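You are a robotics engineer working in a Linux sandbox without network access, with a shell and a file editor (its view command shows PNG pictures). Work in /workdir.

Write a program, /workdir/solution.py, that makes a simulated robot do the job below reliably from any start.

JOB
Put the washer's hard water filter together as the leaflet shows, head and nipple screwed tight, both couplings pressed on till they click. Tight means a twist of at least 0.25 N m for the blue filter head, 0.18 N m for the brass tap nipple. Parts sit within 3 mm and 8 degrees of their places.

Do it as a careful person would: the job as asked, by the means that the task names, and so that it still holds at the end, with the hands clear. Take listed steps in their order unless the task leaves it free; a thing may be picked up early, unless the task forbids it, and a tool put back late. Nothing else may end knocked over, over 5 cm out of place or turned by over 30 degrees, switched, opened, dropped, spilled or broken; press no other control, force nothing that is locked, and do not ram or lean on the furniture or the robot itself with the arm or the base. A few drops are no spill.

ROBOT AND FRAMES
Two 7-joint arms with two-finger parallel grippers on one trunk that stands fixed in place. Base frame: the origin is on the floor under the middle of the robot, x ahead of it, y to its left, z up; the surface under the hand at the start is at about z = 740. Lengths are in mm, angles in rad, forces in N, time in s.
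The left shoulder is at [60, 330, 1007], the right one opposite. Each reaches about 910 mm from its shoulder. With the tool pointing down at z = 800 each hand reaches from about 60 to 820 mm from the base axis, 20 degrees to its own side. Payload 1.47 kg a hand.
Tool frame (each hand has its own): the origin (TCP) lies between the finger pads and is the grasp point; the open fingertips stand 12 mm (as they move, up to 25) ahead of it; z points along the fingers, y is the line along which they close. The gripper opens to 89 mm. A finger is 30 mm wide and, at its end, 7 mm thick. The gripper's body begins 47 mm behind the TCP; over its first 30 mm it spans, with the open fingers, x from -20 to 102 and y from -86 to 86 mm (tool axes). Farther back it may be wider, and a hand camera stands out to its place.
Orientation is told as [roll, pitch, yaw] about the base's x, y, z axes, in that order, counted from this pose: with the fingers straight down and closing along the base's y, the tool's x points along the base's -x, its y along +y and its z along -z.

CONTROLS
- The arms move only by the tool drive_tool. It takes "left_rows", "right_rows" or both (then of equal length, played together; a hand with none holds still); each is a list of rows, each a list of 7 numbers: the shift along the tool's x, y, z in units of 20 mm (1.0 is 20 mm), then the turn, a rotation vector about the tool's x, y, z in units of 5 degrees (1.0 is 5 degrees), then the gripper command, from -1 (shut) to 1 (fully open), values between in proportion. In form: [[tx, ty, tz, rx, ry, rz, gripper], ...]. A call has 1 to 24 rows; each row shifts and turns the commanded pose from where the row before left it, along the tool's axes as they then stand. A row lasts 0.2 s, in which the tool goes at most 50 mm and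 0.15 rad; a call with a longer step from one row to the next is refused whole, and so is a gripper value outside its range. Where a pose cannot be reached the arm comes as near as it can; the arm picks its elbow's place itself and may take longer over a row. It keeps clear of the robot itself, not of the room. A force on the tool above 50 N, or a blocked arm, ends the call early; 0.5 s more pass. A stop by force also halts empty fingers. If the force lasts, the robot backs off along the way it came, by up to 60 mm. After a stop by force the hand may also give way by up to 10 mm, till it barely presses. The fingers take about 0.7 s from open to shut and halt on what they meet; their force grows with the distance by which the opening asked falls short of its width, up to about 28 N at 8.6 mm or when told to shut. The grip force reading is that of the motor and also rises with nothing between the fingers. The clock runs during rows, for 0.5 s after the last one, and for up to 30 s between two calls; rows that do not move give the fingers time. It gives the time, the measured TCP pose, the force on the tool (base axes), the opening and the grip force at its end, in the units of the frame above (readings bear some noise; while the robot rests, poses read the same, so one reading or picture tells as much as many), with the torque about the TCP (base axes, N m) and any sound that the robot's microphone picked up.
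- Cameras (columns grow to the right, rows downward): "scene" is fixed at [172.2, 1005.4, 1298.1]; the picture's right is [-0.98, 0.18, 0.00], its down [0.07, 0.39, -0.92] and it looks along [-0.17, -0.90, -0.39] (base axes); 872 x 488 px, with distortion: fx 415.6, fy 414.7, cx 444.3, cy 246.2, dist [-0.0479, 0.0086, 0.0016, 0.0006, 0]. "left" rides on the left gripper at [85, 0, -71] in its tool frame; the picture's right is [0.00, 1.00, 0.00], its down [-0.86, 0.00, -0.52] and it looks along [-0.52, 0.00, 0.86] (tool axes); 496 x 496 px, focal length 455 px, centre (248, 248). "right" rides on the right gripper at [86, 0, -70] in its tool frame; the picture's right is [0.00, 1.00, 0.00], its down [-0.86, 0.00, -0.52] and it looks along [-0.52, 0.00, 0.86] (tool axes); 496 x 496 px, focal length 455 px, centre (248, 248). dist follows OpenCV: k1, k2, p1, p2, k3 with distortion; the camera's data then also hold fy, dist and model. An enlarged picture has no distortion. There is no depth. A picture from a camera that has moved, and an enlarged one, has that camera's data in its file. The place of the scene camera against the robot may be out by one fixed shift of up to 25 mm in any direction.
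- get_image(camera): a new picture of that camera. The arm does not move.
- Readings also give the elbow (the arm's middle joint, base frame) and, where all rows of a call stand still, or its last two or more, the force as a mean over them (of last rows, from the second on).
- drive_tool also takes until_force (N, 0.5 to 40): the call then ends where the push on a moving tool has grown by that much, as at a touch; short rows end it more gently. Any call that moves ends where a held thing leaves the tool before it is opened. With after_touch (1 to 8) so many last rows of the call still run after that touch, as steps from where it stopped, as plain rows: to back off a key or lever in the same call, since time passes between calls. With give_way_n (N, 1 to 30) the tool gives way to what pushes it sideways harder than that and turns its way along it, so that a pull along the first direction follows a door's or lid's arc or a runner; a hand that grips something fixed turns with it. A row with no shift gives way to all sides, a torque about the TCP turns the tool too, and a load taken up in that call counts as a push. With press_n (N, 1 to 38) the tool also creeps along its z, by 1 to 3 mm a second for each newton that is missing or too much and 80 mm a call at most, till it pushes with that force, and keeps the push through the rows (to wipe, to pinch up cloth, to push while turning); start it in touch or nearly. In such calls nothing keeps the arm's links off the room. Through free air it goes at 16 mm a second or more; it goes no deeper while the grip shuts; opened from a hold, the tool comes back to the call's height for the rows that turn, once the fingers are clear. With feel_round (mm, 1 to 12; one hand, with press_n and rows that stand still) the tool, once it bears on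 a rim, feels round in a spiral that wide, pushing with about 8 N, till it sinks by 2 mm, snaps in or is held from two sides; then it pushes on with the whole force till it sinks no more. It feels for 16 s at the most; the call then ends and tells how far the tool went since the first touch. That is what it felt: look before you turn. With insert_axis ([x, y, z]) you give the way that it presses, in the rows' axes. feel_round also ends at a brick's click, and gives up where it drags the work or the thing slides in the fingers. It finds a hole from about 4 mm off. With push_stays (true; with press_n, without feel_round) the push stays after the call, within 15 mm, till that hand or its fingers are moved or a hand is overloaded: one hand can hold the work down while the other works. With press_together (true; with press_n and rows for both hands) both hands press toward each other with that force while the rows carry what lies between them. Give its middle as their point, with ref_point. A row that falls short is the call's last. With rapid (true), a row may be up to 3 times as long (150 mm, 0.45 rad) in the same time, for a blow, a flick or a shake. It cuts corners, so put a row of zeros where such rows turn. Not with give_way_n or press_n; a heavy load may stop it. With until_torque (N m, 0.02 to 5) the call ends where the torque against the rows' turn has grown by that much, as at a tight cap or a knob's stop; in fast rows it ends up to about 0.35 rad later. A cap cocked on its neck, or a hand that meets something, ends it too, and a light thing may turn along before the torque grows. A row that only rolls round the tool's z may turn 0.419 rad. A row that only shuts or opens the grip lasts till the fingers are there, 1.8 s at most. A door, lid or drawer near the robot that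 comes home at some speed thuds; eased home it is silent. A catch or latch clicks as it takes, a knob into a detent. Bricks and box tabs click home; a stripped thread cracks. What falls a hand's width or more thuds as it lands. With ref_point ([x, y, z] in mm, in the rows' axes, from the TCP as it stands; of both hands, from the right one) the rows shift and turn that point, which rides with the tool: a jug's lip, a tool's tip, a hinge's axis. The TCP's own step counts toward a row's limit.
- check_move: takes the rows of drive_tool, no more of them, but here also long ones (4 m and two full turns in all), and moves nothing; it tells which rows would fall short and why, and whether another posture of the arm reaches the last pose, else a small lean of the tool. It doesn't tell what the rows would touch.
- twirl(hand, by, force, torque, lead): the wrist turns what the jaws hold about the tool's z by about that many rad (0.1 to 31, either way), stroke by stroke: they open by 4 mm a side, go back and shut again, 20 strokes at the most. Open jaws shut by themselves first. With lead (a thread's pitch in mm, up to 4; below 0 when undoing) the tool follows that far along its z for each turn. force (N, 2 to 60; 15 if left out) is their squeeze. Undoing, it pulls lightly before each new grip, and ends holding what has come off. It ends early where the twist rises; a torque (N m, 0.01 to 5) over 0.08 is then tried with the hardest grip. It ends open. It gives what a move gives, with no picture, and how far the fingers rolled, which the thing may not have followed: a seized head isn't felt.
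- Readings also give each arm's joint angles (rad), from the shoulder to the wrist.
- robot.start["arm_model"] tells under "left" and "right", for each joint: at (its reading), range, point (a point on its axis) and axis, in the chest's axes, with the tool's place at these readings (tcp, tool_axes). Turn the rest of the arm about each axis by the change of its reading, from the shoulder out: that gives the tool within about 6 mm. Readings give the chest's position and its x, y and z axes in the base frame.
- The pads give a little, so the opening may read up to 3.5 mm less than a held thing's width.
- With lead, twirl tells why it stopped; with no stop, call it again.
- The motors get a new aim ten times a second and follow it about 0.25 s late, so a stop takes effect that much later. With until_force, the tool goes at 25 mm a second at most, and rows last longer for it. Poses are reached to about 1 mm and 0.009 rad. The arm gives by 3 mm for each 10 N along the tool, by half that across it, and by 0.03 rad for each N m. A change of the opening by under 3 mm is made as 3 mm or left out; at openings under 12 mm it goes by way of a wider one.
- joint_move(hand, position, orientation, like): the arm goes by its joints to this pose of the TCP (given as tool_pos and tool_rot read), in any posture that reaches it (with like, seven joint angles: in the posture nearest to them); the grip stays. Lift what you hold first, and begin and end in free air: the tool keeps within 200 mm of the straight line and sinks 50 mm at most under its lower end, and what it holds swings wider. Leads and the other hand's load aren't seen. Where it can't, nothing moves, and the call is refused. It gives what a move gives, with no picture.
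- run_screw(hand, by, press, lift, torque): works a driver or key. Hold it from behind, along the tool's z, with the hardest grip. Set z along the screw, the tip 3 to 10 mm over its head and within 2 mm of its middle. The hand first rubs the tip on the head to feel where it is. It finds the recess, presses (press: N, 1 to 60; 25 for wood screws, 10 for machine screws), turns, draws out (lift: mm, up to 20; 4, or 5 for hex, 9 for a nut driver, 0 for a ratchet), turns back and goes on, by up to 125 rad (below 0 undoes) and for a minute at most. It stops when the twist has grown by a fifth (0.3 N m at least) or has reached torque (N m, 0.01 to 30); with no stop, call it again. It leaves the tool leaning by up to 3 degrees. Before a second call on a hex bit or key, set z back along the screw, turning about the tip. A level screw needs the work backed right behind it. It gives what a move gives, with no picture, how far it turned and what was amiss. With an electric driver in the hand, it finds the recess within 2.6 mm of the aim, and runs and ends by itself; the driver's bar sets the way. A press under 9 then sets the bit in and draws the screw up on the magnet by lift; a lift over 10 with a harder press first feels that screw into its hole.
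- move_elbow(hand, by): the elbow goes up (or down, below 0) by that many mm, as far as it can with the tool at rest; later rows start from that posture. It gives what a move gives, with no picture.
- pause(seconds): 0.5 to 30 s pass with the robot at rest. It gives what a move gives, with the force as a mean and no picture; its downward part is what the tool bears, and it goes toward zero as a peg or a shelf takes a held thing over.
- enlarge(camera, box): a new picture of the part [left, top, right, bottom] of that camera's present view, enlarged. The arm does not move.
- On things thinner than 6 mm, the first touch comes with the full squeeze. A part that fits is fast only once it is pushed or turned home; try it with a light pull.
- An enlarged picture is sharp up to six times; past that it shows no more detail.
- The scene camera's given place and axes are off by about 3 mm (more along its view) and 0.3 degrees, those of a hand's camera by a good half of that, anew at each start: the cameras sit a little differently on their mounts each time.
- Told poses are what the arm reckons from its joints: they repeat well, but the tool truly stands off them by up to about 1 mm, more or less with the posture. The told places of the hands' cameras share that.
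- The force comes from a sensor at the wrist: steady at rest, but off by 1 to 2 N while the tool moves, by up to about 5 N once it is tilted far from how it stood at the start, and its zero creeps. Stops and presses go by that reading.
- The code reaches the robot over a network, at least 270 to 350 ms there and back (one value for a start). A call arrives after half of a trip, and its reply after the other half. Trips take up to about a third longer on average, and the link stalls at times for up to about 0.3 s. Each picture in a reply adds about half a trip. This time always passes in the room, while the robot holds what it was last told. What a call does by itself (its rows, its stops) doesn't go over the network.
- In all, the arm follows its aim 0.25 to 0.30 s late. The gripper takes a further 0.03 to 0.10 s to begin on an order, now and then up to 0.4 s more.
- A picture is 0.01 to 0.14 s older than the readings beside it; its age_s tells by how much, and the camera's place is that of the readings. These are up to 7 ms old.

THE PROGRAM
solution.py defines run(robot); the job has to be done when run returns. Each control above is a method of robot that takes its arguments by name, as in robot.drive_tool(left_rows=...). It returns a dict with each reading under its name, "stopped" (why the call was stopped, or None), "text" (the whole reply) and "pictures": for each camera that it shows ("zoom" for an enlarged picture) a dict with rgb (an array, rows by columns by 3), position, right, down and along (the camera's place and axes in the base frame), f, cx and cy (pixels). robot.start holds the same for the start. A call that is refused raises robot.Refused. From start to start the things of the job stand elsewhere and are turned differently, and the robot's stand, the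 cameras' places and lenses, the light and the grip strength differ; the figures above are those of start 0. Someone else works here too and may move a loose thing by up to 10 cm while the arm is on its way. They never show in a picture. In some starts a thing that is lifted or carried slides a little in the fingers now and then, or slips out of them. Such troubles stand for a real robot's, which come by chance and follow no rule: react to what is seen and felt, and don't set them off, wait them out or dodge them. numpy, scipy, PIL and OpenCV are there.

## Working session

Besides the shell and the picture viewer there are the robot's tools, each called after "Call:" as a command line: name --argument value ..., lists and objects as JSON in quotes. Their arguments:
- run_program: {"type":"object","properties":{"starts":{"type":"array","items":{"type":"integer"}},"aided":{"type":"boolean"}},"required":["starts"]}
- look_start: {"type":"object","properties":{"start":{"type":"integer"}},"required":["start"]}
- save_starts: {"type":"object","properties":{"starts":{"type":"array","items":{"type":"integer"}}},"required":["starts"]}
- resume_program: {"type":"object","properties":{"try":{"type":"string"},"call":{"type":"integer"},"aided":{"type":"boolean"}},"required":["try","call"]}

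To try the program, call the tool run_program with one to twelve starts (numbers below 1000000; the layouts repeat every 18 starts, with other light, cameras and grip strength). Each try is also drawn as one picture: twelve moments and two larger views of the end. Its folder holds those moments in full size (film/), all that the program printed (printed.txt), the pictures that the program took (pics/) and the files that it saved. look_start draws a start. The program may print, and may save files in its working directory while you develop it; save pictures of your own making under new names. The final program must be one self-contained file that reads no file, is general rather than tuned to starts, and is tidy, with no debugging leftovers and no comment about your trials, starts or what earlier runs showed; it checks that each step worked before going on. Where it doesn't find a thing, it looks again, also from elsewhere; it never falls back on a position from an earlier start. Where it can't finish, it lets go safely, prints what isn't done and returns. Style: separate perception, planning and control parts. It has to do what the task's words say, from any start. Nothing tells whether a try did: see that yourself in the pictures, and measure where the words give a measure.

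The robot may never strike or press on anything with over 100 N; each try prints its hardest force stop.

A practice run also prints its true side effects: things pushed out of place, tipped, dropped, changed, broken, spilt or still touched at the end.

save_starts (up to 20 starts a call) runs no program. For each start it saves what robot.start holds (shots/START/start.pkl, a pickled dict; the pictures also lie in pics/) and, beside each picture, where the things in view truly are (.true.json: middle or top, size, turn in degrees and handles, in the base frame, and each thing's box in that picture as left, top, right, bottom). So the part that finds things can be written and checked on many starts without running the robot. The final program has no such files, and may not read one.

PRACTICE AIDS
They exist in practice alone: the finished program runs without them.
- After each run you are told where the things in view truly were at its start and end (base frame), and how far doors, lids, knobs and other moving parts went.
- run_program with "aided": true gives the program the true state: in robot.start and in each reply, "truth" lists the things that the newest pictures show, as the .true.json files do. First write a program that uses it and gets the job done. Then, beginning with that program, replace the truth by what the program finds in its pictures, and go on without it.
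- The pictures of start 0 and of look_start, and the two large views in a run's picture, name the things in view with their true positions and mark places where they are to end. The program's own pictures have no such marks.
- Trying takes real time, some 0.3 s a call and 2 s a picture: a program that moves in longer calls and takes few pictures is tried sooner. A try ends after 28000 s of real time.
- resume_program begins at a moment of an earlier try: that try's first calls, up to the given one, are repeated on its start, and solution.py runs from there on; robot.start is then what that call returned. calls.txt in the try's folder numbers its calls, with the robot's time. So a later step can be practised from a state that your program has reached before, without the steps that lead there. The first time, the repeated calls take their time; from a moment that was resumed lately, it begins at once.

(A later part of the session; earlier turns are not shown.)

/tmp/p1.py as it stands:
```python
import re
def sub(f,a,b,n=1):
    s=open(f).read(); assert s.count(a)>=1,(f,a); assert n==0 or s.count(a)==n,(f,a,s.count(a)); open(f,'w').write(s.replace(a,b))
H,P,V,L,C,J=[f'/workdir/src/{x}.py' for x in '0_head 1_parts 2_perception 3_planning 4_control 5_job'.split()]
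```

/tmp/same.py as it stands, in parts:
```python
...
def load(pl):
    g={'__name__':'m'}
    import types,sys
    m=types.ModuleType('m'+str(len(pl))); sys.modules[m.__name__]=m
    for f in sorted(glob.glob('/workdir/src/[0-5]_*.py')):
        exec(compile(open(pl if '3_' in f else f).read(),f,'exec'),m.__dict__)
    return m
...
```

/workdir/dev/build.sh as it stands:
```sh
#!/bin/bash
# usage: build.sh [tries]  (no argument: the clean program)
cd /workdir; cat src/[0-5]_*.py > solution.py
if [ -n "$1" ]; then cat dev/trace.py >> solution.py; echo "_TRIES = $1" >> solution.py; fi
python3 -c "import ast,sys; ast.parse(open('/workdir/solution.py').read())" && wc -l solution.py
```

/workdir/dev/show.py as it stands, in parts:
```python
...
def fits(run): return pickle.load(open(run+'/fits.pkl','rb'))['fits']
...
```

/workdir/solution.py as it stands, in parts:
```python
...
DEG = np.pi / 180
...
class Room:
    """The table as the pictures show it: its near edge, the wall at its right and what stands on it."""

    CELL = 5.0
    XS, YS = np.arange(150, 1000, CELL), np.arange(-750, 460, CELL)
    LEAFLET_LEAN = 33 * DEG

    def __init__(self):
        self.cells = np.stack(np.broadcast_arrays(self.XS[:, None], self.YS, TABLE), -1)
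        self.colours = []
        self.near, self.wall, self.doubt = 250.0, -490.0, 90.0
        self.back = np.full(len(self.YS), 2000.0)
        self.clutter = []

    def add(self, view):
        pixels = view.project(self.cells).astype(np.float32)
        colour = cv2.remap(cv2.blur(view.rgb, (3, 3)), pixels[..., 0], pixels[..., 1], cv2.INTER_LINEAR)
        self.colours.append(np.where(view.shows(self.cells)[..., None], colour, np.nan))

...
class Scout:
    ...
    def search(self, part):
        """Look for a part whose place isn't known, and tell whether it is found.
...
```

View /tmp/a.png

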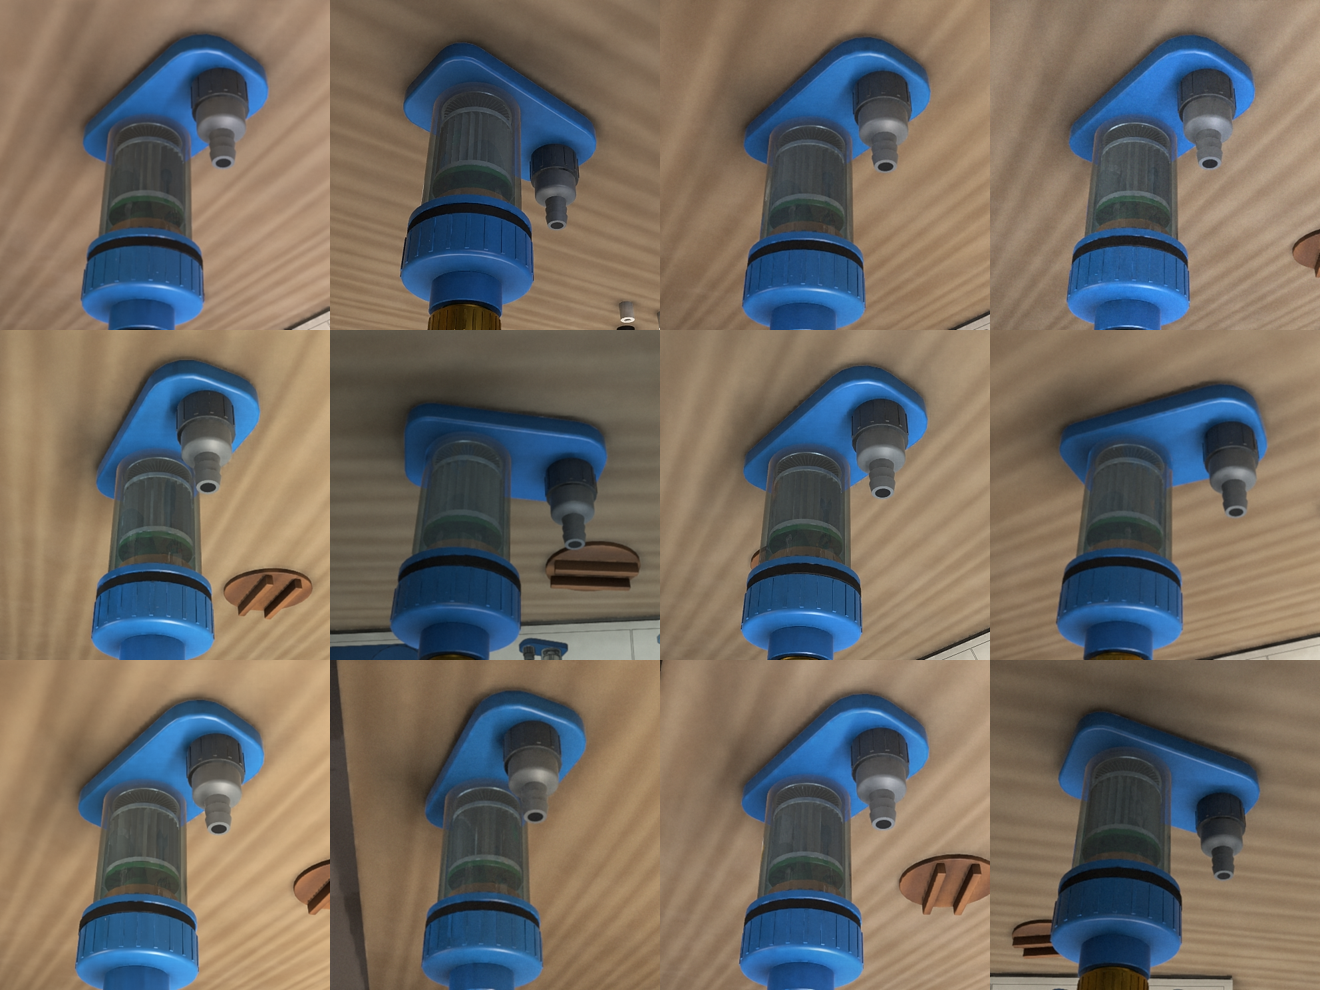

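Call:
run_program --starts '[348,349,350,351,352,353,354,355,356,357,358,359]'

```text
start 348: the program ran to its end; ended at 911 s after 414 calls; force stops 0; side effects: none; picture: runs/065_start348/film.png
truly, at the start (base frame, mm): clear filter bowl middle [630.0, -109.0, 791.0], turned -92.0 degrees; steel strainer middle [452.0, -100.0, 746.0], turned 119.0 degrees; white pleated cartridge middle [676.0, -233.0, 758.0], turned -46.0 degrees; green divider middle [581.0, 12.0, 746.0], turned -169.0 degrees; orange descaler cartridge middle [466.0, -175.0, 753.0], turned -162.0 degrees; black sealing ring middle [700.0, 13.0, 755.0], turned -91.0 degrees; red screen washer middle [508.0, -76.0, 747.0], turned -164.0 degrees; blue filter head middle [661.0, -382.0, 755.0], turned -74.0 degrees; brass tap nipple middle [543.0, -197.0, 754.0], turned -12.0 degrees; yellow hose coupling middle [708.0, -163.0, 752.0], turned 178.0 degrees; grey hose coupling middle [454.0, -358.0, 752.0], turned 86.0 degrees; wooden ring rest middle [700.0, 13.0, 746.0], turned -91.0 degrees
truly, at the end (base frame, mm): clear filter bowl middle [492.0, 84.0, 791.0], turned 74.0 degrees; steel strainer middle [486.0, 65.0, 758.0], turned 116.0 degrees; white pleated cartridge middle [486.0, 65.0, 782.0], turned -43.0 degrees; green divider middle [486.0, 65.0, 806.0], turned -174.0 degrees; orange descaler cartridge middle [487.0, 65.0, 825.0], turned -133.0 degrees; black sealing ring middle [486.0, 65.0, 828.0], turned -95.0 degrees; red screen washer middle [486.0, 65.0, 857.0], turned -170.0 degrees; blue filter head middle [486.0, 65.0, 846.0], turned -84.0 degrees; grey hose coupling middle [502.0, 119.0, 775.0], turned 166.0 degrees
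Trying again: the filter bowl is not where it was.
The filter is put together.

start 349: the program ran to its end; ended at 841 s after 384 calls; force stops 0; side effects: none; picture: runs/065_start349/film.png
truly, at the start (base frame, mm): clear filter bowl middle [551.0, -101.0, 791.0], turned 41.0 degrees; steel strainer middle [428.0, -184.0, 746.0], turned 60.0 degrees; white pleated cartridge middle [589.0, 191.0, 758.0], turned -177.0 degrees; green divider middle [382.0, 59.0, 746.0], turned -66.0 degrees; orange descaler cartridge middle [669.0, -173.0, 753.0], turned 135.0 degrees; black sealing ring middle [717.0, 7.0, 755.0], turned -120.0 degrees; red screen washer middle [373.0, -126.0, 747.0], turned 120.0 degrees; blue filter head middle [537.0, 30.0, 755.0], turned 124.0 degrees; brass tap nipple middle [748.0, -89.0, 754.0], turned 107.0 degrees; yellow hose coupling middle [558.0, -245.0, 752.0], turned 148.0 degrees; grey hose coupling middle [549.0, -403.0, 752.0], turned 104.0 degrees; wooden ring rest middle [717.0, 7.0, 746.0], turned -120.0 degrees
truly, at the end (base frame, mm): clear filter bowl middle [447.0, -35.0, 791.0], turned 75.0 degrees; steel strainer middle [443.0, -55.0, 758.0], turned 61.0 degrees; white pleated cartridge middle [442.0, -54.0, 782.0], turned -176.0 degrees; green divider middle [442.0, -55.0, 806.0], turned -59.0 degrees; orange descaler cartridge middle [442.0, -55.0, 825.0], turned 135.0 degrees; black sealing ring middle [443.0, -54.0, 828.0], turned -113.0 degrees; red screen washer middle [443.0, -55.0, 857.0], turned 119.0 degrees; blue filter head middle [442.0, -55.0, 846.0], turned 112.0 degrees; brass tap nipple middle [442.0, -55.0, 872.0], turned 47.0 degrees; yellow hose coupling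 middle [442.0, -55.0, 898.0], turned 76.0 degrees; grey hose coupling middle [457.0, -1.0, 775.0], turned 151.0 degrees
The filter is put together.

start 350: the program ran to its end; ended at 888 s after 385 calls; force stops 0; side effects: none; picture: runs/065_start350/film.png
truly, at the start (base frame, mm): clear filter bowl middle [521.0, -108.0, 791.0], turned -37.0 degrees; steel strainer middle [558.0, 8.0, 746.0], turned 129.0 degrees; white pleated cartridge middle [495.0, 92.0, 758.0], turned 153.0 degrees; green divider middle [734.0, -261.0, 746.0], turned -144.0 degrees; orange descaler cartridge middle [668.0, -148.0, 753.0], turned 153.0 degrees; black sealing ring middle [622.0, 102.0, 755.0], turned -98.0 degrees; red screen washer middle [744.0, -356.0, 747.0], turned -15.0 degrees; blue filter head middle [631.0, -274.0, 755.0], turned 87.0 degrees; brass tap nipple middle [756.0, -174.0, 754.0], turned -119.0 degrees; yellow hose coupling middle [738.0, -93.0, 752.0], turned 1.0 degrees; grey hose coupling middle [505.0, -295.0, 752.0], turned -115.0 degrees; wooden ring rest middle [622.0, 102.0, 746.0], turned -98.0 degrees
truly, at the end (base frame, mm): clear filter bowl middle [506.0, -103.0, 791.0], turned 74.0 degrees; steel strainer middle [501.0, -122.0, 758.0], turned 139.0 degrees; white pleated cartridge middle [500.0, -123.0, 782.0], turned 153.0 degrees; green divider middle [500.0, -123.0, 806.0], turned -147.0 degrees; orange descaler cartridge middle [500.0, -122.0, 825.0], turned 149.0 degrees; black sealing ring middle [500.0, -123.0, 828.0], turned -119.0 degrees; blue filter head middle [500.0, -123.0, 846.0], turned 77.0 degrees; yellow hose coupling middle [500.0, -123.0, 898.0], turned 107.0 degrees; grey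 hose coupling middle [516.0, -69.0, 775.0], turned -172.0 degrees
The filter is put together.

start 351: the program ran to its end; ended at 856 s after 377 calls; force stops 0; side effects: none; picture: runs/065_start351/film.png
truly, at the start (base frame, mm): clear filter bowl middle [474.0, -361.0, 791.0], turned 57.0 degrees; steel strainer middle [448.0, 104.0, 746.0], turned 106.0 degrees; white pleated cartridge middle [400.0, -25.0, 758.0], turned 108.0 degrees; green divider middle [521.0, -232.0, 746.0], turned -121.0 degrees; orange descaler cartridge middle [585.0, 201.0, 753.0], turned -41.0 degrees; black sealing ring middle [607.0, 67.0, 755.0], turned -74.0 degrees; red screen washer middle [454.0, 17.0, 747.0], turned -67.0 degrees; blue filter head middle [615.0, -146.0, 755.0], turned 11.0 degrees; brass tap nipple middle [543.0, -75.0, 754.0], turned 125.0 degrees; yellow hose coupling middle [407.0, -156.0, 752.0], turned 172.0 degrees; grey hose coupling middle [527.0, -170.0, 752.0], turned -109.0 degrees; wooden ring rest middle [607.0, 67.0, 746.0], turned -74.0 degrees
truly, at the end (base frame, mm): clear filter bowl middle [387.0, 193.0, 791.0], turned 74.0 degrees; steel strainer middle [382.0, 173.0, 758.0], turned 104.0 degrees; white pleated cartridge middle [382.0, 173.0, 782.0], turned 102.0 degrees; green divider middle [382.0, 173.0, 806.0], turned -123.0 degrees; orange descaler cartridge middle [382.0, 173.0, 825.0], turned -45.0 degrees; black sealing ring middle [382.0, 174.0, 828.0], turned -72.0 degrees; red screen washer middle [382.0, 173.0, 857.0], turned -68.0 degrees; blue filter head middle [382.0, 173.0, 846.0], turned -3.0 degrees; brass tap nipple middle [382.0, 173.0, 872.0], turned -45.0 degrees; yellow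 hose coupling middle [382.0, 173.0, 898.0], turned 104.0 degrees; grey hose coupling middle [397.0, 227.0, 775.0], turned 119.0 degrees
The filter is put together.

start 352: the program ran to its end; ended at 907 s after 417 calls; force stops 0; side effects: none; picture: runs/065_start352/film.png
truly, at the start (base frame, mm): clear filter bowl middle [637.0, 179.0, 791.0], turned 166.0 degrees; steel strainer middle [435.0, 157.0, 746.0], turned -30.0 degrees; white pleated cartridge middle [535.0, -108.0, 758.0], turned 129.0 degrees; green divider middle [412.0, -24.0, 746.0], turned 111.0 degrees; orange descaler cartridge middle [494.0, -12.0, 753.0], turned 57.0 degrees; black sealing ring middle [635.0, -16.0, 755.0], turned -104.0 degrees; red screen washer middle [463.0, 73.0, 747.0], turned -126.0 degrees; blue filter head middle [623.0, -174.0, 755.0], turned -144.0 degrees; brass tap nipple middle [459.0, -262.0, 754.0], turned 17.0 degrees; yellow hose coupling middle [588.0, -357.0, 752.0], turned -156.0 degrees; grey hose coupling middle [575.0, -436.0, 752.0], turned -104.0 degrees; wooden ring rest middle [635.0, -16.0, 746.0], turned -104.0 degrees; white guide roller middle [640.0, 420.0, 748.0], turned -90.0 degrees
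truly, at the end (base frame, mm): clear filter bowl middle [448.0, -123.0, 791.0], turned 75.0 degrees; steel strainer middle [442.0, -142.0, 758.0], turned -34.0 degrees; white pleated cartridge middle [443.0, -142.0, 782.0], turned 127.0 degrees; green divider middle [443.0, -142.0, 806.0], turned 106.0 degrees; orange descaler cartridge middle [443.0, -142.0, 825.0], turned 60.0 degrees; black sealing ring middle [442.0, -143.0, 828.0], turned -105.0 degrees; red screen washer middle [442.0, -142.0, 857.0], turned -127.0 degrees; blue filter head middle [443.0, -142.0, 846.0], turned -160.0 degrees; brass tap nipple middle [443.0, -142.0, 872.0], turned 80.0 degrees; yellow hose coupling middle [443.0, -142.0, 898.0], turned 87.0 degrees; grey hose coupling middle [458.0, -88.0, 775.0], turned 179.0 degrees
The filter is put together.

start 353: the program ran to its end; ended at 930 s after 392 calls; force stops 0; side effects: none; picture: runs/065_start353/film.png
truly, at the start (base frame, mm): clear filter bowl middle [349.0, -226.0, 791.0], turned 73.0 degrees; white pleated cartridge middle [553.0, -189.0, 758.0], turned 146.0 degrees; green divider middle [369.0, -92.0, 746.0], turned -137.0 degrees; orange descaler cartridge middle [469.0, -84.0, 753.0], turned -88.0 degrees; black sealing ring middle [569.0, -9.0, 755.0], turned -90.0 degrees; red screen washer middle [353.0, -395.0, 747.0], turned -34.0 degrees; blue filter head middle [555.0, -413.0, 755.0], turned -121.0 degrees; brass tap nipple middle [412.0, -336.0, 754.0], turned 72.0 degrees; yellow hose coupling middle [436.0, -194.0, 752.0], turned 163.0 degrees; grey hose coupling middle [282.0, -346.0, 752.0], turned 144.0 degrees; wooden ring rest middle [569.0, -9.0, 746.0], turned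 -90.0 degrees; leaflet middle [755.0, -161.0, 873.0], turned -90.0 degrees
truly, at the end (base frame, mm): clear filter bowl middle [426.0, 53.0, 791.0], turned 73.0 degrees; steel strainer middle [421.0, 35.0, 758.0], turned -111.0 degrees; white pleated cartridge middle [420.0, 35.0, 782.0], turned -1.0 degrees; green divider middle [421.0, 35.0, 806.0], turned -132.0 degrees; orange descaler cartridge middle [420.0, 34.0, 825.0], turned -89.0 degrees; black sealing ring middle [421.0, 33.0, 828.0], turned -86.0 degrees; blue filter head middle [420.0, 34.0, 846.0], turned -135.0 degrees; brass tap nipple middle [420.0, 34.0, 872.0], turned 48.0 degrees; yellow hose coupling middle [420.0, 34.0, 898.0], turned 44.0 degrees; grey hose coupling middle [437.0, 88.0, 775.0], turned 119.0 degrees; white guide roller middle [540.0, 420.0, 748.0], turned -90.0 degrees
Trying again: the white cartridge does not show clearly in the hand.
The filter is put together.

start 354: the program ran to its end; ended at 873 s after 380 calls; force stops 0; side effects: none; picture: runs/065_start354/film.png
truly, at the start (base frame, mm): clear filter bowl middle [508.0, -300.0, 791.0], turned 99.0 degrees; steel strainer middle [556.0, 55.0, 746.0], turned -25.0 degrees; white pleated cartridge middle [455.0, 23.0, 758.0], turned 173.0 degrees; green divider middle [439.0, -47.0, 746.0], turned -24.0 degrees; orange descaler cartridge middle [659.0, -246.0, 753.0], turned 178.0 degrees; black sealing ring middle [558.0, -87.0, 755.0], turned -94.0 degrees; red screen washer middle [376.0, -409.0, 747.0], turned -71.0 degrees; blue filter head middle [488.0, -448.0, 755.0], turned -47.0 degrees; brass tap nipple middle [609.0, -510.0, 754.0], turned 134.0 degrees; yellow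 hose coupling middle [519.0, -174.0, 752.0], turned 111.0 degrees; grey hose coupling middle [433.0, -114.0, 752.0], turned -65.0 degrees; wooden ring rest middle [558.0, -87.0, 746.0], turned -94.0 degrees; leaflet middle [810.0, -171.0, 873.0], turned -90.0 degrees
truly, at the end (base frame, mm): clear filter bowl middle [449.0, 162.0, 791.0], turned 73.0 degrees; steel strainer middle [444.0, 143.0, 758.0], turned -21.0 degrees; white pleated cartridge middle [444.0, 143.0, 782.0], turned 168.0 degrees; green divider middle [444.0, 143.0, 806.0], turned -21.0 degrees; orange descaler cartridge middle [443.0, 143.0, 825.0], turned 179.0 degrees; black sealing ring middle [444.0, 143.0, 828.0], turned -87.0 degrees; blue filter head middle [444.0, 143.0, 846.0], turned -56.0 degrees; brass tap nipple middle [444.0, 143.0, 872.0], turned 27.0 degrees; yellow hose coupling middle [444.0, 143.0, 898.0], turned -77.0 degrees; grey hose coupling middle [460.0, 197.0, 775.0], turned -63.0 degrees
The filter is put together.

start 355: the program ran to its end; ended at 1088 s after 480 calls; force stops 0; side effects: none; picture: runs/065_start355/film.png
truly, at the start (base frame, mm): clear filter bowl middle [562.0, -154.0, 791.0], turned 52.0 degrees; steel strainer middle [626.0, 74.0, 746.0], turned 143.0 degrees; white pleated cartridge middle [524.0, 90.0, 758.0], turned -138.0 degrees; green divider middle [354.0, 16.0, 746.0], turned 86.0 degrees; orange descaler cartridge middle [349.0, -229.0, 753.0], turned 37.0 degrees; black sealing ring middle [554.0, -28.0, 755.0], turned -115.0 degrees; red screen washer middle [564.0, -266.0, 747.0], turned 65.0 degrees; blue filter head middle [396.0, -52.0, 755.0], turned -176.0 degrees; brass tap nipple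 middle [480.0, -402.0, 754.0], turned 15.0 degrees; yellow hose coupling middle [685.0, -410.0, 752.0], turned 24.0 degrees; grey hose coupling middle [580.0, -359.0, 752.0], turned -119.0 degrees; wooden ring rest middle [554.0, -28.0, 746.0], turned -115.0 degrees; leaflet middle [797.0, -148.0, 873.0], turned -87.0 degrees; white guide roller middle [590.0, 370.0, 748.0], turned -90.0 degrees
truly, at the end (base frame, mm): clear filter bowl middle [411.0, 138.0, 791.0], turned 75.0 degrees; steel strainer middle [405.0, 120.0, 758.0], turned 156.0 degrees; white pleated cartridge middle [405.0, 120.0, 782.0], turned -149.0 degrees; green divider middle [405.0, 120.0, 806.0], turned 83.0 degrees; black sealing ring middle [405.0, 118.0, 828.0], turned -105.0 degrees; blue filter head middle [405.0, 119.0, 846.0], turned 179.0 degrees; brass tap nipple middle [405.0, 119.0, 872.0], turned 71.0 degrees; yellow hose coupling middle [405.0, 119.0, 898.0], turned -74.0 degrees; grey hose coupling middle [420.0, 173.0, 775.0], turned 179.0 degrees
Trying again: the grey coupling has slipped.
Trying again: the grey coupling is not where it was.
The filter is put together.

start 356: the program ran to its end; ended at 957 s after 430 calls; force stops 0; side effects: none; picture: runs/065_start356/film.png
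truly, at the start (base frame, mm): clear filter bowl middle [363.0, -96.0, 791.0], turned -15.0 degrees; steel strainer middle [439.0, -242.0, 746.0], turned -74.0 degrees; white pleated cartridge middle [355.0, -5.0, 758.0], turned 7.0 degrees; green divider middle [508.0, -163.0, 746.0], turned -20.0 degrees; orange descaler cartridge middle [482.0, -54.0, 753.0], turned -169.0 degrees; black sealing ring middle [630.0, 86.0, 755.0], turned -117.0 degrees; red screen washer middle [581.0, -204.0, 747.0], turned -148.0 degrees; blue filter head middle [627.0, -280.0, 755.0], turned -86.0 degrees; brass tap nipple middle [608.0, -106.0, 754.0], turned -15.0 degrees; yellow hose coupling middle [335.0, -396.0, 752.0], turned -118.0 degrees; grey hose coupling middle [370.0, -199.0, 752.0], turned 150.0 degrees; wooden ring rest middle [630.0, 86.0, 746.0], turned -117.0 degrees
truly, at the end (base frame, mm): clear filter bowl middle [446.0, 99.0, 791.0], turned 75.0 degrees; steel strainer middle [441.0, 79.0, 758.0], turned -75.0 degrees; white pleated cartridge middle [441.0, 79.0, 782.0], turned -15.0 degrees; green divider middle [441.0, 79.0, 806.0], turned -13.0 degrees; orange descaler cartridge middle [441.0, 79.0, 825.0], turned -170.0 degrees; black sealing ring middle [441.0, 79.0, 828.0], turned -110.0 degrees; blue filter head middle [441.0, 79.0, 846.0], turned -98.0 degrees; brass tap nipple middle [441.0, 79.0, 872.0], turned -99.0 degrees; grey hose coupling middle [456.0, 133.0, 775.0], turned 29.0 degrees
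Trying again: the fingers met something on their way to the tap nipple.
The filter is put together.

start 357: the program ran to its end; ended at 1011 s after 454 calls; force stops 0; side effects: none; picture: runs/065_start357/film.png
truly, at the start (base frame, mm): clear filter bowl middle [563.0, -153.0, 791.0], turned 83.0 degrees; steel strainer middle [388.0, -145.0, 746.0], turned 91.0 degrees; white pleated cartridge middle [531.0, 224.0, 758.0], turned 39.0 degrees; green divider middle [407.0, -210.0, 746.0], turned -133.0 degrees; orange descaler cartridge middle [652.0, -81.0, 753.0], turned -39.0 degrees; black sealing ring middle [646.0, 10.0, 755.0], turned -61.0 degrees; red screen washer middle [510.0, -366.0, 747.0], turned 88.0 degrees; blue filter head middle [425.0, -47.0, 755.0], turned -168.0 degrees; brass tap nipple middle [640.0, -240.0, 754.0], turned -24.0 degrees; yellow hose coupling middle [506.0, -305.0, 752.0], turned -113.0 degrees; grey hose coupling middle [645.0, -316.0, 752.0], turned -40.0 degrees; wooden ring rest middle [646.0, 10.0, 746.0], turned -61.0 degrees
truly, at the end (base frame, mm): clear filter bowl middle [428.0, 121.0, 791.0], turned 74.0 degrees; steel strainer middle [422.0, 102.0, 758.0], turned 112.0 degrees; white pleated cartridge middle [421.0, 103.0, 782.0], turned 45.0 degrees; green divider middle [422.0, 102.0, 806.0], turned -14.0 degrees; orange descaler cartridge middle [422.0, 102.0, 825.0], turned -43.0 degrees; black sealing ring middle [422.0, 103.0, 828.0], turned -61.0 degrees; blue filter head middle [422.0, 102.0, 846.0], turned -178.0 degrees; brass tap nipple middle [422.0, 102.0, 872.0], turned -97.0 degrees; yellow hose coupling middle [422.0, 102.0, 898.0], turned 104.0 degrees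; grey hose coupling middle [438.0, 156.0, 775.0], turned -8.0 degrees
Trying again: the fingers missed the filter bowl.
Trying again: the filter bowl is not where it was.
Trying again: the white cartridge has slipped.
The filter is put together.

start 358: the program ran to its end; ended at 906 s after 417 calls; force stops 0; side effects: none; picture: runs/065_start358/film.png
truly, at the start (base frame, mm): clear filter bowl middle [569.0, -373.0, 791.0], turned -110.0 degrees; steel strainer middle [373.0, -199.0, 746.0], turned 130.0 degrees; white pleated cartridge middle [378.0, 74.0, 758.0], turned -22.0 degrees; green divider middle [295.0, -79.0, 746.0], turned -161.0 degrees; orange descaler cartridge middle [486.0, -158.0, 753.0], turned -66.0 degrees; black sealing ring middle [480.0, 33.0, 755.0], turned -94.0 degrees; red screen washer middle [356.0, -317.0, 747.0], turned -84.0 degrees; blue filter head middle [421.0, -69.0, 755.0], turned 68.0 degrees; brass tap nipple middle [282.0, -387.0, 754.0], turned -13.0 degrees; yellow hose coupling middle [440.0, -272.0, 752.0], turned -65.0 degrees; grey hose coupling middle [528.0, -52.0, 752.0], turned -144.0 degrees; wooden ring rest middle [480.0, 33.0, 746.0], turned -94.0 degrees
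truly, at the end (base frame, mm): clear filter bowl middle [372.0, 204.0, 791.0], turned 75.0 degrees; steel strainer middle [366.0, 185.0, 758.0], turned 124.0 degrees; white pleated cartridge middle [367.0, 185.0, 782.0], turned -26.0 degrees; green divider middle [367.0, 185.0, 806.0], turned -167.0 degrees; orange descaler cartridge middle [367.0, 185.0, 825.0], turned -61.0 degrees; black sealing ring middle [367.0, 185.0, 828.0], turned -106.0 degrees; blue filter head middle [367.0, 185.0, 846.0], turned 53.0 degrees; brass tap nipple middle [367.0, 185.0, 872.0], turned -63.0 degrees; yellow hose coupling middle [367.0, 185.0, 898.0], turned 135.0 degrees; grey hose coupling middle [381.0, 239.0, 775.0], turned -29.0 degrees; white guide roller middle [540.0, 520.0, 748.0], turned -90.0 degrees; white guide roller middle [540.0, 470.0, 748.0], turned -90.0 degrees; white guide roller middle [540.0, 420.0, 748.0], turned -90.0 degrees
The filter is put together.

start 359: the program ran to its end; ended at 900 s after 397 calls; force stops 0; side effects: none; picture: runs/065_start359/film.png
truly, at the start (base frame, mm): clear filter bowl middle [402.0, -53.0, 791.0], turned -22.0 degrees; steel strainer middle [407.0, -204.0, 746.0], turned -70.0 degrees; white pleated cartridge middle [397.0, 179.0, 758.0], turned 128.0 degrees; green divider middle [495.0, 106.0, 746.0], turned 16.0 degrees; orange descaler cartridge middle [634.0, -99.0, 753.0], turned -28.0 degrees; black sealing ring middle [583.0, 34.0, 755.0], turned -98.0 degrees; red screen washer middle [604.0, -272.0, 747.0], turned -65.0 degrees; blue filter head middle [527.0, -403.0, 755.0], turned 49.0 degrees; brass tap nipple middle [476.0, -263.0, 754.0], turned -26.0 degrees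; yellow hose coupling middle [557.0, -186.0, 752.0], turned 151.0 degrees; grey hose coupling middle [556.0, -114.0, 752.0], turned -76.0 degrees; wooden ring rest middle [583.0, 34.0, 746.0], turned -98.0 degrees
truly, at the end (base frame, mm): clear filter bowl middle [446.0, -24.0, 791.0], turned 75.0 degrees; steel strainer middle [440.0, -43.0, 758.0], turned -84.0 degrees; white pleated cartridge middle [441.0, -43.0, 782.0], turned 132.0 degrees; green divider middle [441.0, -43.0, 806.0], turned 17.0 degrees; orange descaler cartridge middle [440.0, -44.0, 825.0], turned -31.0 degrees; black sealing ring middle [440.0, -44.0, 828.0], turned -101.0 degrees; blue filter head middle [440.0, -44.0, 846.0], turned 42.0 degrees; yellow hose coupling middle [440.0, -44.0, 898.0], turned 77.0 degrees; grey hose coupling middle [455.0, 10.0, 775.0], turned 139.0 degrees
Trying again: the filter bowl is not where it was.
The filter is put together.
```

```bash
cd /workdir; for d in runs/065_start*; do echo "${d: -3} leant:$(grep -c 'leant\|hardest\|blocked' $d/log.txt) tight:$(grep -c 'rose to the torque' $d/log.txt) click:$(grep -ci 'click\|snap' $d/log.txt) thud:$(grep -ci 'thud\|crack' $d/log.txt) peer:$(grep -c 'PEER.*(np.True\|PEER.*(True' $d/log.txt)/$(grep -c PEER $d/log.txt) $(grep 'fit_height' $d/log.txt | sed -E 's/.*p[0-9]+ [a-z]+ ([a-z]+) m([0-9.]+) at \[ *[-0-9.]+ +[-0-9.]+ +([0-9.]+) *\] tilt ([0-9.]+).*/\3/' | tr '\n' ' ')"; done; for s in 353 356 357; do echo == $s; grep -n "TROUBLE" -B7 -A3 runs/065_start$s/log.txt | cut -c1-190; done; grep "orange" runs/065_start355/log.txt | cut -c1-150; grep -A1 "paint.*orange" runs/065_start355/log.txt
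```

```text
348 leant:0 tight:2 click:2 thud:0 peer:5/5 855.6 845.8 877.8 872.2 897.9 775.1 
349 leant:0 tight:2 click:2 thud:0 peer:5/5 855.3 845.7 877.3 871.8 897.9 775.3 
350 leant:0 tight:2 click:2 thud:0 peer:5/5 854.4 846.5 877.6 872.6 897.7 775.8 
351 leant:0 tight:2 click:2 thud:0 peer:5/5 854.8 845.5 877.7 871.8 898.1 776. 
352 leant:0 tight:2 click:2 thud:1 peer:5/5 854.6 845.1 876.9 872.4 896.9 775.7 
353 leant:0 tight:2 click:2 thud:0 peer:5/5 855.1 846. 877.3 872.4 898.2 776.1 
354 leant:0 tight:2 click:2 thud:1 peer:5/5 854.6 845.8 877.8 872.1 898.3 775.7 
355 leant:0 tight:2 click:2 thud:0 peer:5/5 855.2 845.8 877.2 872.1 897.6 774.9 
356 leant:0 tight:2 click:2 thud:0 peer:5/5 854.8 846.5 877.8 872.8 898.1 775.6 
357 leant:0 tight:2 click:2 thud:0 peer:5/5 855.7 845.9 878. 872.3 898.1 775.7 
358 leant:0 tight:2 click:2 thud:0 peer:5/5 855.9 845.7 877.9 872.2 897. 774.3 
359 leant:0 tight:2 click:2 thud:1 peer:5/5 855.5 845.1 877.8 872.3 898.2 776.3 
== 353
83-  75  141.9     R rows10 g55 f5 [552.7, -187.8, 785.9] h150 l0 F [0.2, 0.4, -0.2] T [-0.07, 0.02, 0.0] o 54.3 
84-  76  143.5     R rows1 g26 [552.7, -187.8, 786.2] h150 l0 F [0.1, 0.4, -0.4] T [-0.06, 0.02, 0.0] o 37.2 
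85-  77  145.1     R rows3 g26 [552.0, -188.2, 814.4] h150 l0 F [0.4, 0.4, -0.5] T [-0.06, 0.05, -0.01] o 37.2 
86-  77  145.1 SEAT right white cartridge
87-  78  146.9     R joint [420.4, 40.1, 950.1] h149 l0 dq0.05 F [0.3, 0.2, -0.3] T [-0.04, 0.04, 0.0] o 37.2 
88-  79  146.9   fit_landmark p31 rod m0.80 at [421.   40.  840.3] tilt 0.0 h74 moved [ 0.2  0.1 -0. ] 
89-  80  146.9   fit_in_hand p32 white cartridge m0.15 at [420.7  39.6 921.9] tilt 0.3 h-1 moved [ 0.3 -0.2  0. ] 
90:  80  146.9 TROUBLE Trouble the white cartridge does not show clearly in the hand
91-  80  146.9 MAKE_SAFE
92-  81  151.3     R rows6 g26 f15 [420.4, 39.3, 1005.5] h149 l0 F [0.4, 0.4, -0.5] T [-0.07, 0.07, 0.0] o 37.2 
93-  81  151.3 SET_DOWN right white cartridge@[ 540. -160.  758.] t0 h-150
== 356
281- 238  516.4 STATION_BOWL
282- 238  516.4 TAKE right tap nipple cost 16.5
283- 239  519.3     R rows1 g46 [431.2, 82.9, 955.1] h134 l3 F [-0.3, 0.5, 0.2] T [-0.07, -0.03, 0.02] o 46.0 
284- 240  522.6     R joint [639.0, -116.3, 839.4] h-15 l25 dq0.02 F [0.0, 0.4, 0.0] T [-0.04, 0.0, 0.03] o 46.0 
285- 241  522.6   recheck p71 tap nipple m0.77 at [ 607.4 -106.   754. ] tilt 93.0 h-16 moved [ 5.8  0.2 -0.1] 
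286- 242  524.5     R rows1 g46 [637.8, -114.9, 825.5] h-15 l25 F [0.0, 0.2, 0.4] T [-0.02, -0.03, 0.02] o 46.0 
287- 243  527.7     R rows10 g46 f5 [618.9, -109.5, 782.0] h-15 l24 F [-0.9, -0.1, 1.1] T [0.0, -0.2, 0.0] o 46.0 stopped in row 7 (
288: 243  527.7 TROUBLE Trouble the fingers met something on their way to the tap nipple
289- 243  527.7 MAKE_SAFE
290- 244  528.9     R rows1 g58 [619.4, -109.3, 782.3] h-15 l24 F [-1.1, -0.1, 1.4] T [-0.01, -0.26, -0.01] o 58.0 
291- 245  532.0     R rows6 g58 f15 [641.2, -115.4, 831.7] h-15 l25 F [-0.2, 0.1, 0.0] T [-0.01, -0.02, 0.02] o 58.0 
== 357
27-  27   43.9 TAKE right filter bowl cost 4.3
28-  28   49.3     R rows1 g79 [513.4, -261.3, 1171.6] h165 l7 F [0.4, -0.1, -0.1] T [0.0, 0.07, 0.01] o 78.7 
29-  29   53.8     R joint [560.1, -174.3, 911.1] h-0 l0 dq0.03 F [0.1, 0.3, 0.2] T [-0.06, 0.02, 0.01] o 78.7 
30-  30   53.8   recheck p19 filter bowl m0.72 at [ 559.3 -172.2  791. ] tilt 0.0 h83 moved [-0.6  2.  -0. ] 
31-  31   55.7     R rows1 g79 [559.4, -171.9, 896.0] h-0 l0 F [0.0, 0.1, 0.3] T [-0.02, -0.01, 0.0] o 78.7 
32-  32   59.6     R rows10 g79 f5 [558.8, -172.2, 835.5] h-0 l0 F [0.1, 0.1, 0.0] T [-0.02, 0.01, 0.01] o 78.7 
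33-  33   61.1     R rows1 g44 [559.0, -172.2, 835.8] h-0 l0 F [0.1, 0.2, 0.0] T [-0.04, 0.02, 0.0] o 44.0 
34:  33   61.1 TROUBLE Trouble the fingers missed the filter bowl
35-  33   61.1 MAKE_SAFE
36-  34   62.5     R rows1 g56 [559.0, -172.2, 835.8] h-0 l0 F [0.0, 0.2, 0.1] T [-0.04, 0.01, 0.0] o 56.0 
37-  35   65.7     R rows6 g56 f15 [559.4, -172.7, 890.6] h-0 l0 F [-0.1, 0.2, 0.2] T [-0.03, -0.01, 0.01] o 56.0 
38-  35   65.7 FIT steel strainer
39-  35   65.7 STATION_BOWL
40-  35   65.7 TAKE right filter bowl cost 4.5
41-  36   70.6     R joint [559.2, -172.0, 910.6] h165 l0 dq0.03 F [-0.1, 0.2, 0.3] T [-0.04, -0.01, 0.0] o 56.0 
42-  37   72.0     R rows1 g79 [559.1, -171.9, 910.7] h165 l0 F [0.0, 0.4, 0.2] T [-0.06, -0.01, 0.0] o 78.7 
43-  38   72.0   recheck p20 filter bowl m0.01 at [ 559.9 -172.   791. ] tilt 0.0 h83 moved [0.6 0.2 0. ] 
44:  38   72.0 TROUBLE Trouble the filter bowl is not where it was
45-  38   72.0 MAKE_SAFE
46-  39   74.0     R rows1 g89 [559.1, -171.9, 910.7] h165 l0 F [-0.1, 0.2, 0.2] T [-0.04, -0.02, 0.0] o 88.8 
47-  40   77.4     R rows6 g89 f15 [559.3, -172.2, 966.4] h165 l0 F [0.0, 0.2, 0.0] T [-0.03, -0.01, 0.0] o 88.8 
--
136- 115  221.5   recheck p41 white cartridge m0.84 at [530.1 223.2 758. ] tilt 0.0 h-0 moved [3.  1.3 0. ] 
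137- 116  223.2     L rows1 g55 [530.2, 223.6, 846.3] h30 l0 F [0.3, -0.1, 0.5] T [0.0, 0.04, 0.01] o 54.7 
138- 117  227.1     L rows10 g55 f5 [529.8, 223.2, 785.7] h30 l0 F [0.2, 0.0, 0.1] T [0.0, 0.02, 0.0] o 54.7 
139- 118  228.6     L rows1 g26 [529.8, 223.2, 785.9] h30 l0 F [-0.1, 0.0, 0.3] T [0.01, -0.01, 0.0] o 36.8 
140- 119  230.1     L rows3 g26 [529.7, 223.0, 814.3] h30 l0 F [0.0, -0.1, 0.2] T [0.01, 0.0, 0.0] o 35.5 
141- 119  230.1 SEAT left white cartridge
142- 120  231.1     L joint [529.8, 223.0, 813.8] h30 l0 dq0.06 F [0.1, -0.1, 0.1] T [0.01, 0.02, 0.0] o 25.9 stopped (left hand): the held thing left the tool; the commanded pose is now the
143: 120  231.1 TROUBLE Trouble the white cartridge has slipped
144- 120  231.1 MAKE_SAFE
145- 121  232.4     L rows1 g0 [529.8, 223.0, 813.9] h30 l0 F [0.2, -0.1, 0.0] T [0.0, 0.03, -0.01] o 0.0 
146- 122  235.5     L rows6 g0 f15 [529.6, 223.0, 869.0] h30 l0 F [0.3, 0.3, 0.1] T [-0.04, 0.04, -0.01] o 0.0 
  12    8.6   identify p9 orange cartridge m0.53 at [267.1 -10.1 758.5] tilt 89.0 h-0 moved [-0.   2.6 -0. ] 
  13    8.6   identify p10 orange cartridge m0.53 at [267.1  42.4 758.5] tilt 89.1 h-0 moved [  9.5 -15.7   6.6] 
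  18   28.6   identify p12 orange cartridge m0.86 at [ 347.5 -228.7  753. ] tilt 0.0 h0 moved [ 0.   0.1 -0. ] 
 126  218.7 FIT orange cartridge
 126  218.7 TAKE right orange cartridge cost 5.6
 129  224.2   recheck p48 orange cartridge m0.82 at [ 349.2 -228.9  753. ] tilt 0.0 h0 moved [ 1.7 -0.1  0. ] 
 133  233.0 SEAT right orange cartridge
 136  235.7   fit_in_hand p50 orange cartridge m0.63 at [401.9 120.7 916.8] tilt 0.1 h1 moved [-0.7 -0.2  0. ] 
 147  254.8   paint p52 orange 0.75
 147  254.8 PEER orange cartridge (True, False) None
 147  254.8   paint p52 orange 0.75
 147  254.8 PEER orange cartridge (True, False) None
```

```bash
cd /workdir; python3 - <<'E'
import pickle,glob,numpy as np
YS=np.arange(-750,460,5.)
for r in ('065_start356','064_start338','063_start*','065_start359','064_start341'):
  for d in glob.glob('runs/'+r):
    if int(d[-3:])%18 not in (14,17): continue
    near,wall,back,cl=pickle.load(open(d+'/fits.pkl','rb'))['room']
    print(d,[int(np.interp(y,YS,back)) for y in range(-330,200,40)])
E
sed -n 292,312p runs/065_start356/log.txt | cut -c1-170; python3 dev/show.py 065_start356 1 71 72 -s 440 -c 3; grep -h "met something on their way" runs/0[456]*/printed.txt | sort | uniq -c; grep -l "met something on their way" runs/0[456]*/printed.txt
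```

```text
runs/065_start356 [2000, 705, 705, 705, 705, 710, 710, 715, 720, 725, 730, 730, 735, 2000]
runs/064_start338 [2000, 705, 705, 705, 705, 710, 715, 715, 720, 725, 725, 730, 730, 2000]
runs/065_start359 [2000, 890, 695, 695, 690, 690, 690, 690, 685, 685, 685, 685, 685, 685]
runs/064_start341 [2000, 830, 695, 695, 695, 695, 690, 690, 690, 685, 685, 685, 685, 685]
 245  532.0 FIT tap nipple
 245  532.0 STATION_BOWL
 245  532.0 TAKE right tap nipple cost 3.5
 246  533.6     R rows1 g46 [641.0, -115.2, 831.9] h-15 l25 F [-0.2, 0.1, -0.1] T [0.0, -0.01, 0.01] o 46.0 
 247  538.1     R joint [621.2, -109.4, 843.0] h165 l10 dq0.01 F [0.0, 0.4, 0.2] T [-0.04, -0.01, 0.02] o 46.0 
 248  538.1   recheck p72 tap nipple m0.72 at [ 607.5 -106.5  753.8] tilt 91.0 h-15 moved [ 0.1 -0.5 -0.1] 
 249  539.8     R rows1 g46 [618.6, -109.2, 828.5] h165 l10 F [-0.2, 0.3, 0.1] T [-0.02, -0.03, 0.02] o 46.0 
 250  543.7     R rows10 g46 f5 [608.3, -107.3, 769.1] h165 l10 F [-0.1, 0.3, 0.0] T [-0.03, -0.01, 0.02] o 46.0 
 251  545.1     R rows1 g17 [608.3, -107.2, 769.2] h165 l10 F [-0.2, 0.2, -0.2] T [0.0, -0.02, 0.02] o 27.6 
 252  546.6     R rows3 g17 [608.0, -107.0, 796.4] h165 l10 F [0.3, 0.7, -0.5] T [-0.1, 0.05, 0.03] o 27.6 
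 253  546.6   fit_in_hand p73 tap nipple m0.58 at [ 607.6 -106.7  781.3] tilt 92.9 h-15 moved [ 0.2 -0.1  0. ] 
 253  546.6 SET_DOWN right tap nipple@[ 540.  -120.   754.1] t93 h-60 
 254  548.9     R joint [540.8, -121.3, 797.1] h120 l10 dq0.04 F [0.0, 0.3, -0.3] T [-0.04, -0.01, 0.02] o 27.6 
 255  552.0     R rows13 g17 f3.5 [540.7, -120.7, 769.1] h120 l10 F [-0.1, 0.4, 0.4] T [-0.04, -0.04, 0.01] o 27.6 stopped in row 10 
 256  553.3     R rows1 g46 [540.6, -120.7, 769.1] h120 l10 F [0.0, 0.4, 0.3] T [-0.05, 0.0, 0.01] o 45.2 
 257  555.5     R rows7 g46 [546.5, -132.0, 843.4] h120 l10 F [-0.1, 0.3, 0.0] T [-0.03, -0.02, 0.01] o 45.2 
 257  555.5 TAKE right tap nipple cost 2.4
 258  557.9     R joint [577.1, -184.1, 811.0] h120 l55 dq0.03 F [0.1, 0.5, 0.4] T [-0.08, -0.01, 0.05] o 45.2 
 259  557.9   recheck p74 tap nipple m0.71 at [ 545.3 -117.9  754. ] tilt 92.8 h-60 moved [ 5.3  2.1 -0.1] 
 260  559.6     R rows1 g46 [575.3, -171.1, 802.6] h119 l55 F [0.0, 0.4, 0.1] T [-0.04, -0.01, 0.03] o 45.2 
 261  563.5     R rows10 g46 f5 [550.9, -128.8, 768.2] h120 l55 F [0.0, 0.1, 0.0] T [0.0, 0.0, 0.03] o 45.2 
      1 Trying again: the fingers met something on their way to the filter bowl.
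      5 Trying again: the fingers met something on their way to the green divider.
      1 Trying again: the fingers met something on their way to the orange cartridge.
      2 Trying again: the fingers met something on their way to the sealing ring.
      1 Trying again: the fingers met something on their way to the steel strainer.
      1 Trying again: the fingers met something on their way to the tap nipple.
      2 Trying again: the fingers met something on their way to the white cartridge.
      1 capsize green divider the fingers met something on their way to the green divider
runs/042_start255/printed.txt
runs/047_start12/printed.txt
runs/047_start2/printed.txt
runs/047_start4/printed.txt
runs/051_start281/printed.txt
runs/054_start286/printed.txt
runs/054_start292/printed.txt
runs/058_start285/printed.txt
runs/065_start356/printed.txt
```

View /tmp/a.png

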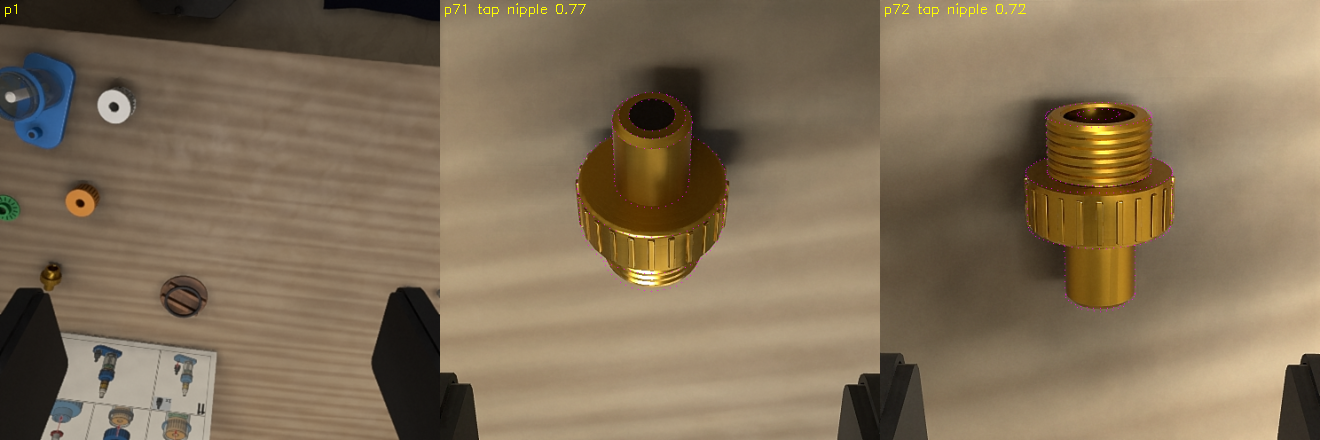

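```bash
cd /workdir; python3 - <<'E'
exec(open('/tmp/p1.py').read())
sub(V,'    LEAFLET_LEAN = 33 * DEG\n','    LEAFLET_LEAN = 29 * DEG  # taken a little steep, to leave room for the hand\'s camera\n')
E
(python3 dev/fake.py "range(18)" 8 0.5 > /tmp/f1.txt 2>&1 &) ; python3 dev/fake.py "range(18)" 1 > /tmp/f2.txt 2>&1; sleep 12; cat /tmp/f2.txt /tmp/f1.txt | awk '/^ /{print substr($0,1,250); next}{printf "%s %s %s; ", $1,$2,$5}'; echo; dev/build.sh; awk 'length>120' solution.py; python3 - <<'E'
import ast,re,collections
s=open('/workdir/solution.py').read(); t=ast.parse(s)
words=collections.Counter(re.findall(r'[A-Za-z_]\w*',s))
names=set()
for n in ast.walk(t):
    if isinstance(n,(ast.FunctionDef,ast.ClassDef)): names.add(n.name)
    elif isinstance(n,ast.Name) and isinstance(n.ctx,ast.Store): names.add(n.id)
    elif isinstance(n,ast.Attribute) and isinstance(n.ctx,ast.Store): names.add(n.attr)
    elif isinstance(n,ast.alias): names.add(n.asname or n.name)
print('used once:',[n for n in names if words[n]<2 and not n.startswith('__')])
print([l for l in s.split('\n') if re.search(r'\bopen\(|truth|pickle|trial|\brun \d|start \d|TODO|debug',l)])
print([l.strip() for l in s.split('\n') if 'print(' in l])
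E
```

```text
0 OK room7; 1 OK room6; 2 OK room7; 3 OK room7; 4 OK room7; 5 OK room6; 6 OK room7; 7 OK room7; 8 OK room7; 9 OK room7; 10 OK room7; 11 OK room7; 12 OK room7; 13 OK room8; 14 OK room7; 15 OK room7; 16 OK room6; 17 OK room6; 0 OK room2; 1 OK room7; 2 OK room7; 3 OK room4; 4 OK room7; 5 OK room7; 6 OK room7; 7 OK room7; 8 OK room7; 9 OK room7; 10 OK room7; 11 OK room7; 12 OK room7; 13 OK room8; 14 OK room7; 15 OK room3; 16 OK room6; 17 OK room6; 
2556 solution.py
used once: []
[]
['print(f"Trying again: {trouble}.")', 'print(f"While clearing up: {trouble}.")', 'print(f"Giving up: {trouble}.")', 'print(f"Not fitted: {\', \'.join(undone)}." if undone else "The filter is put together.")']
```

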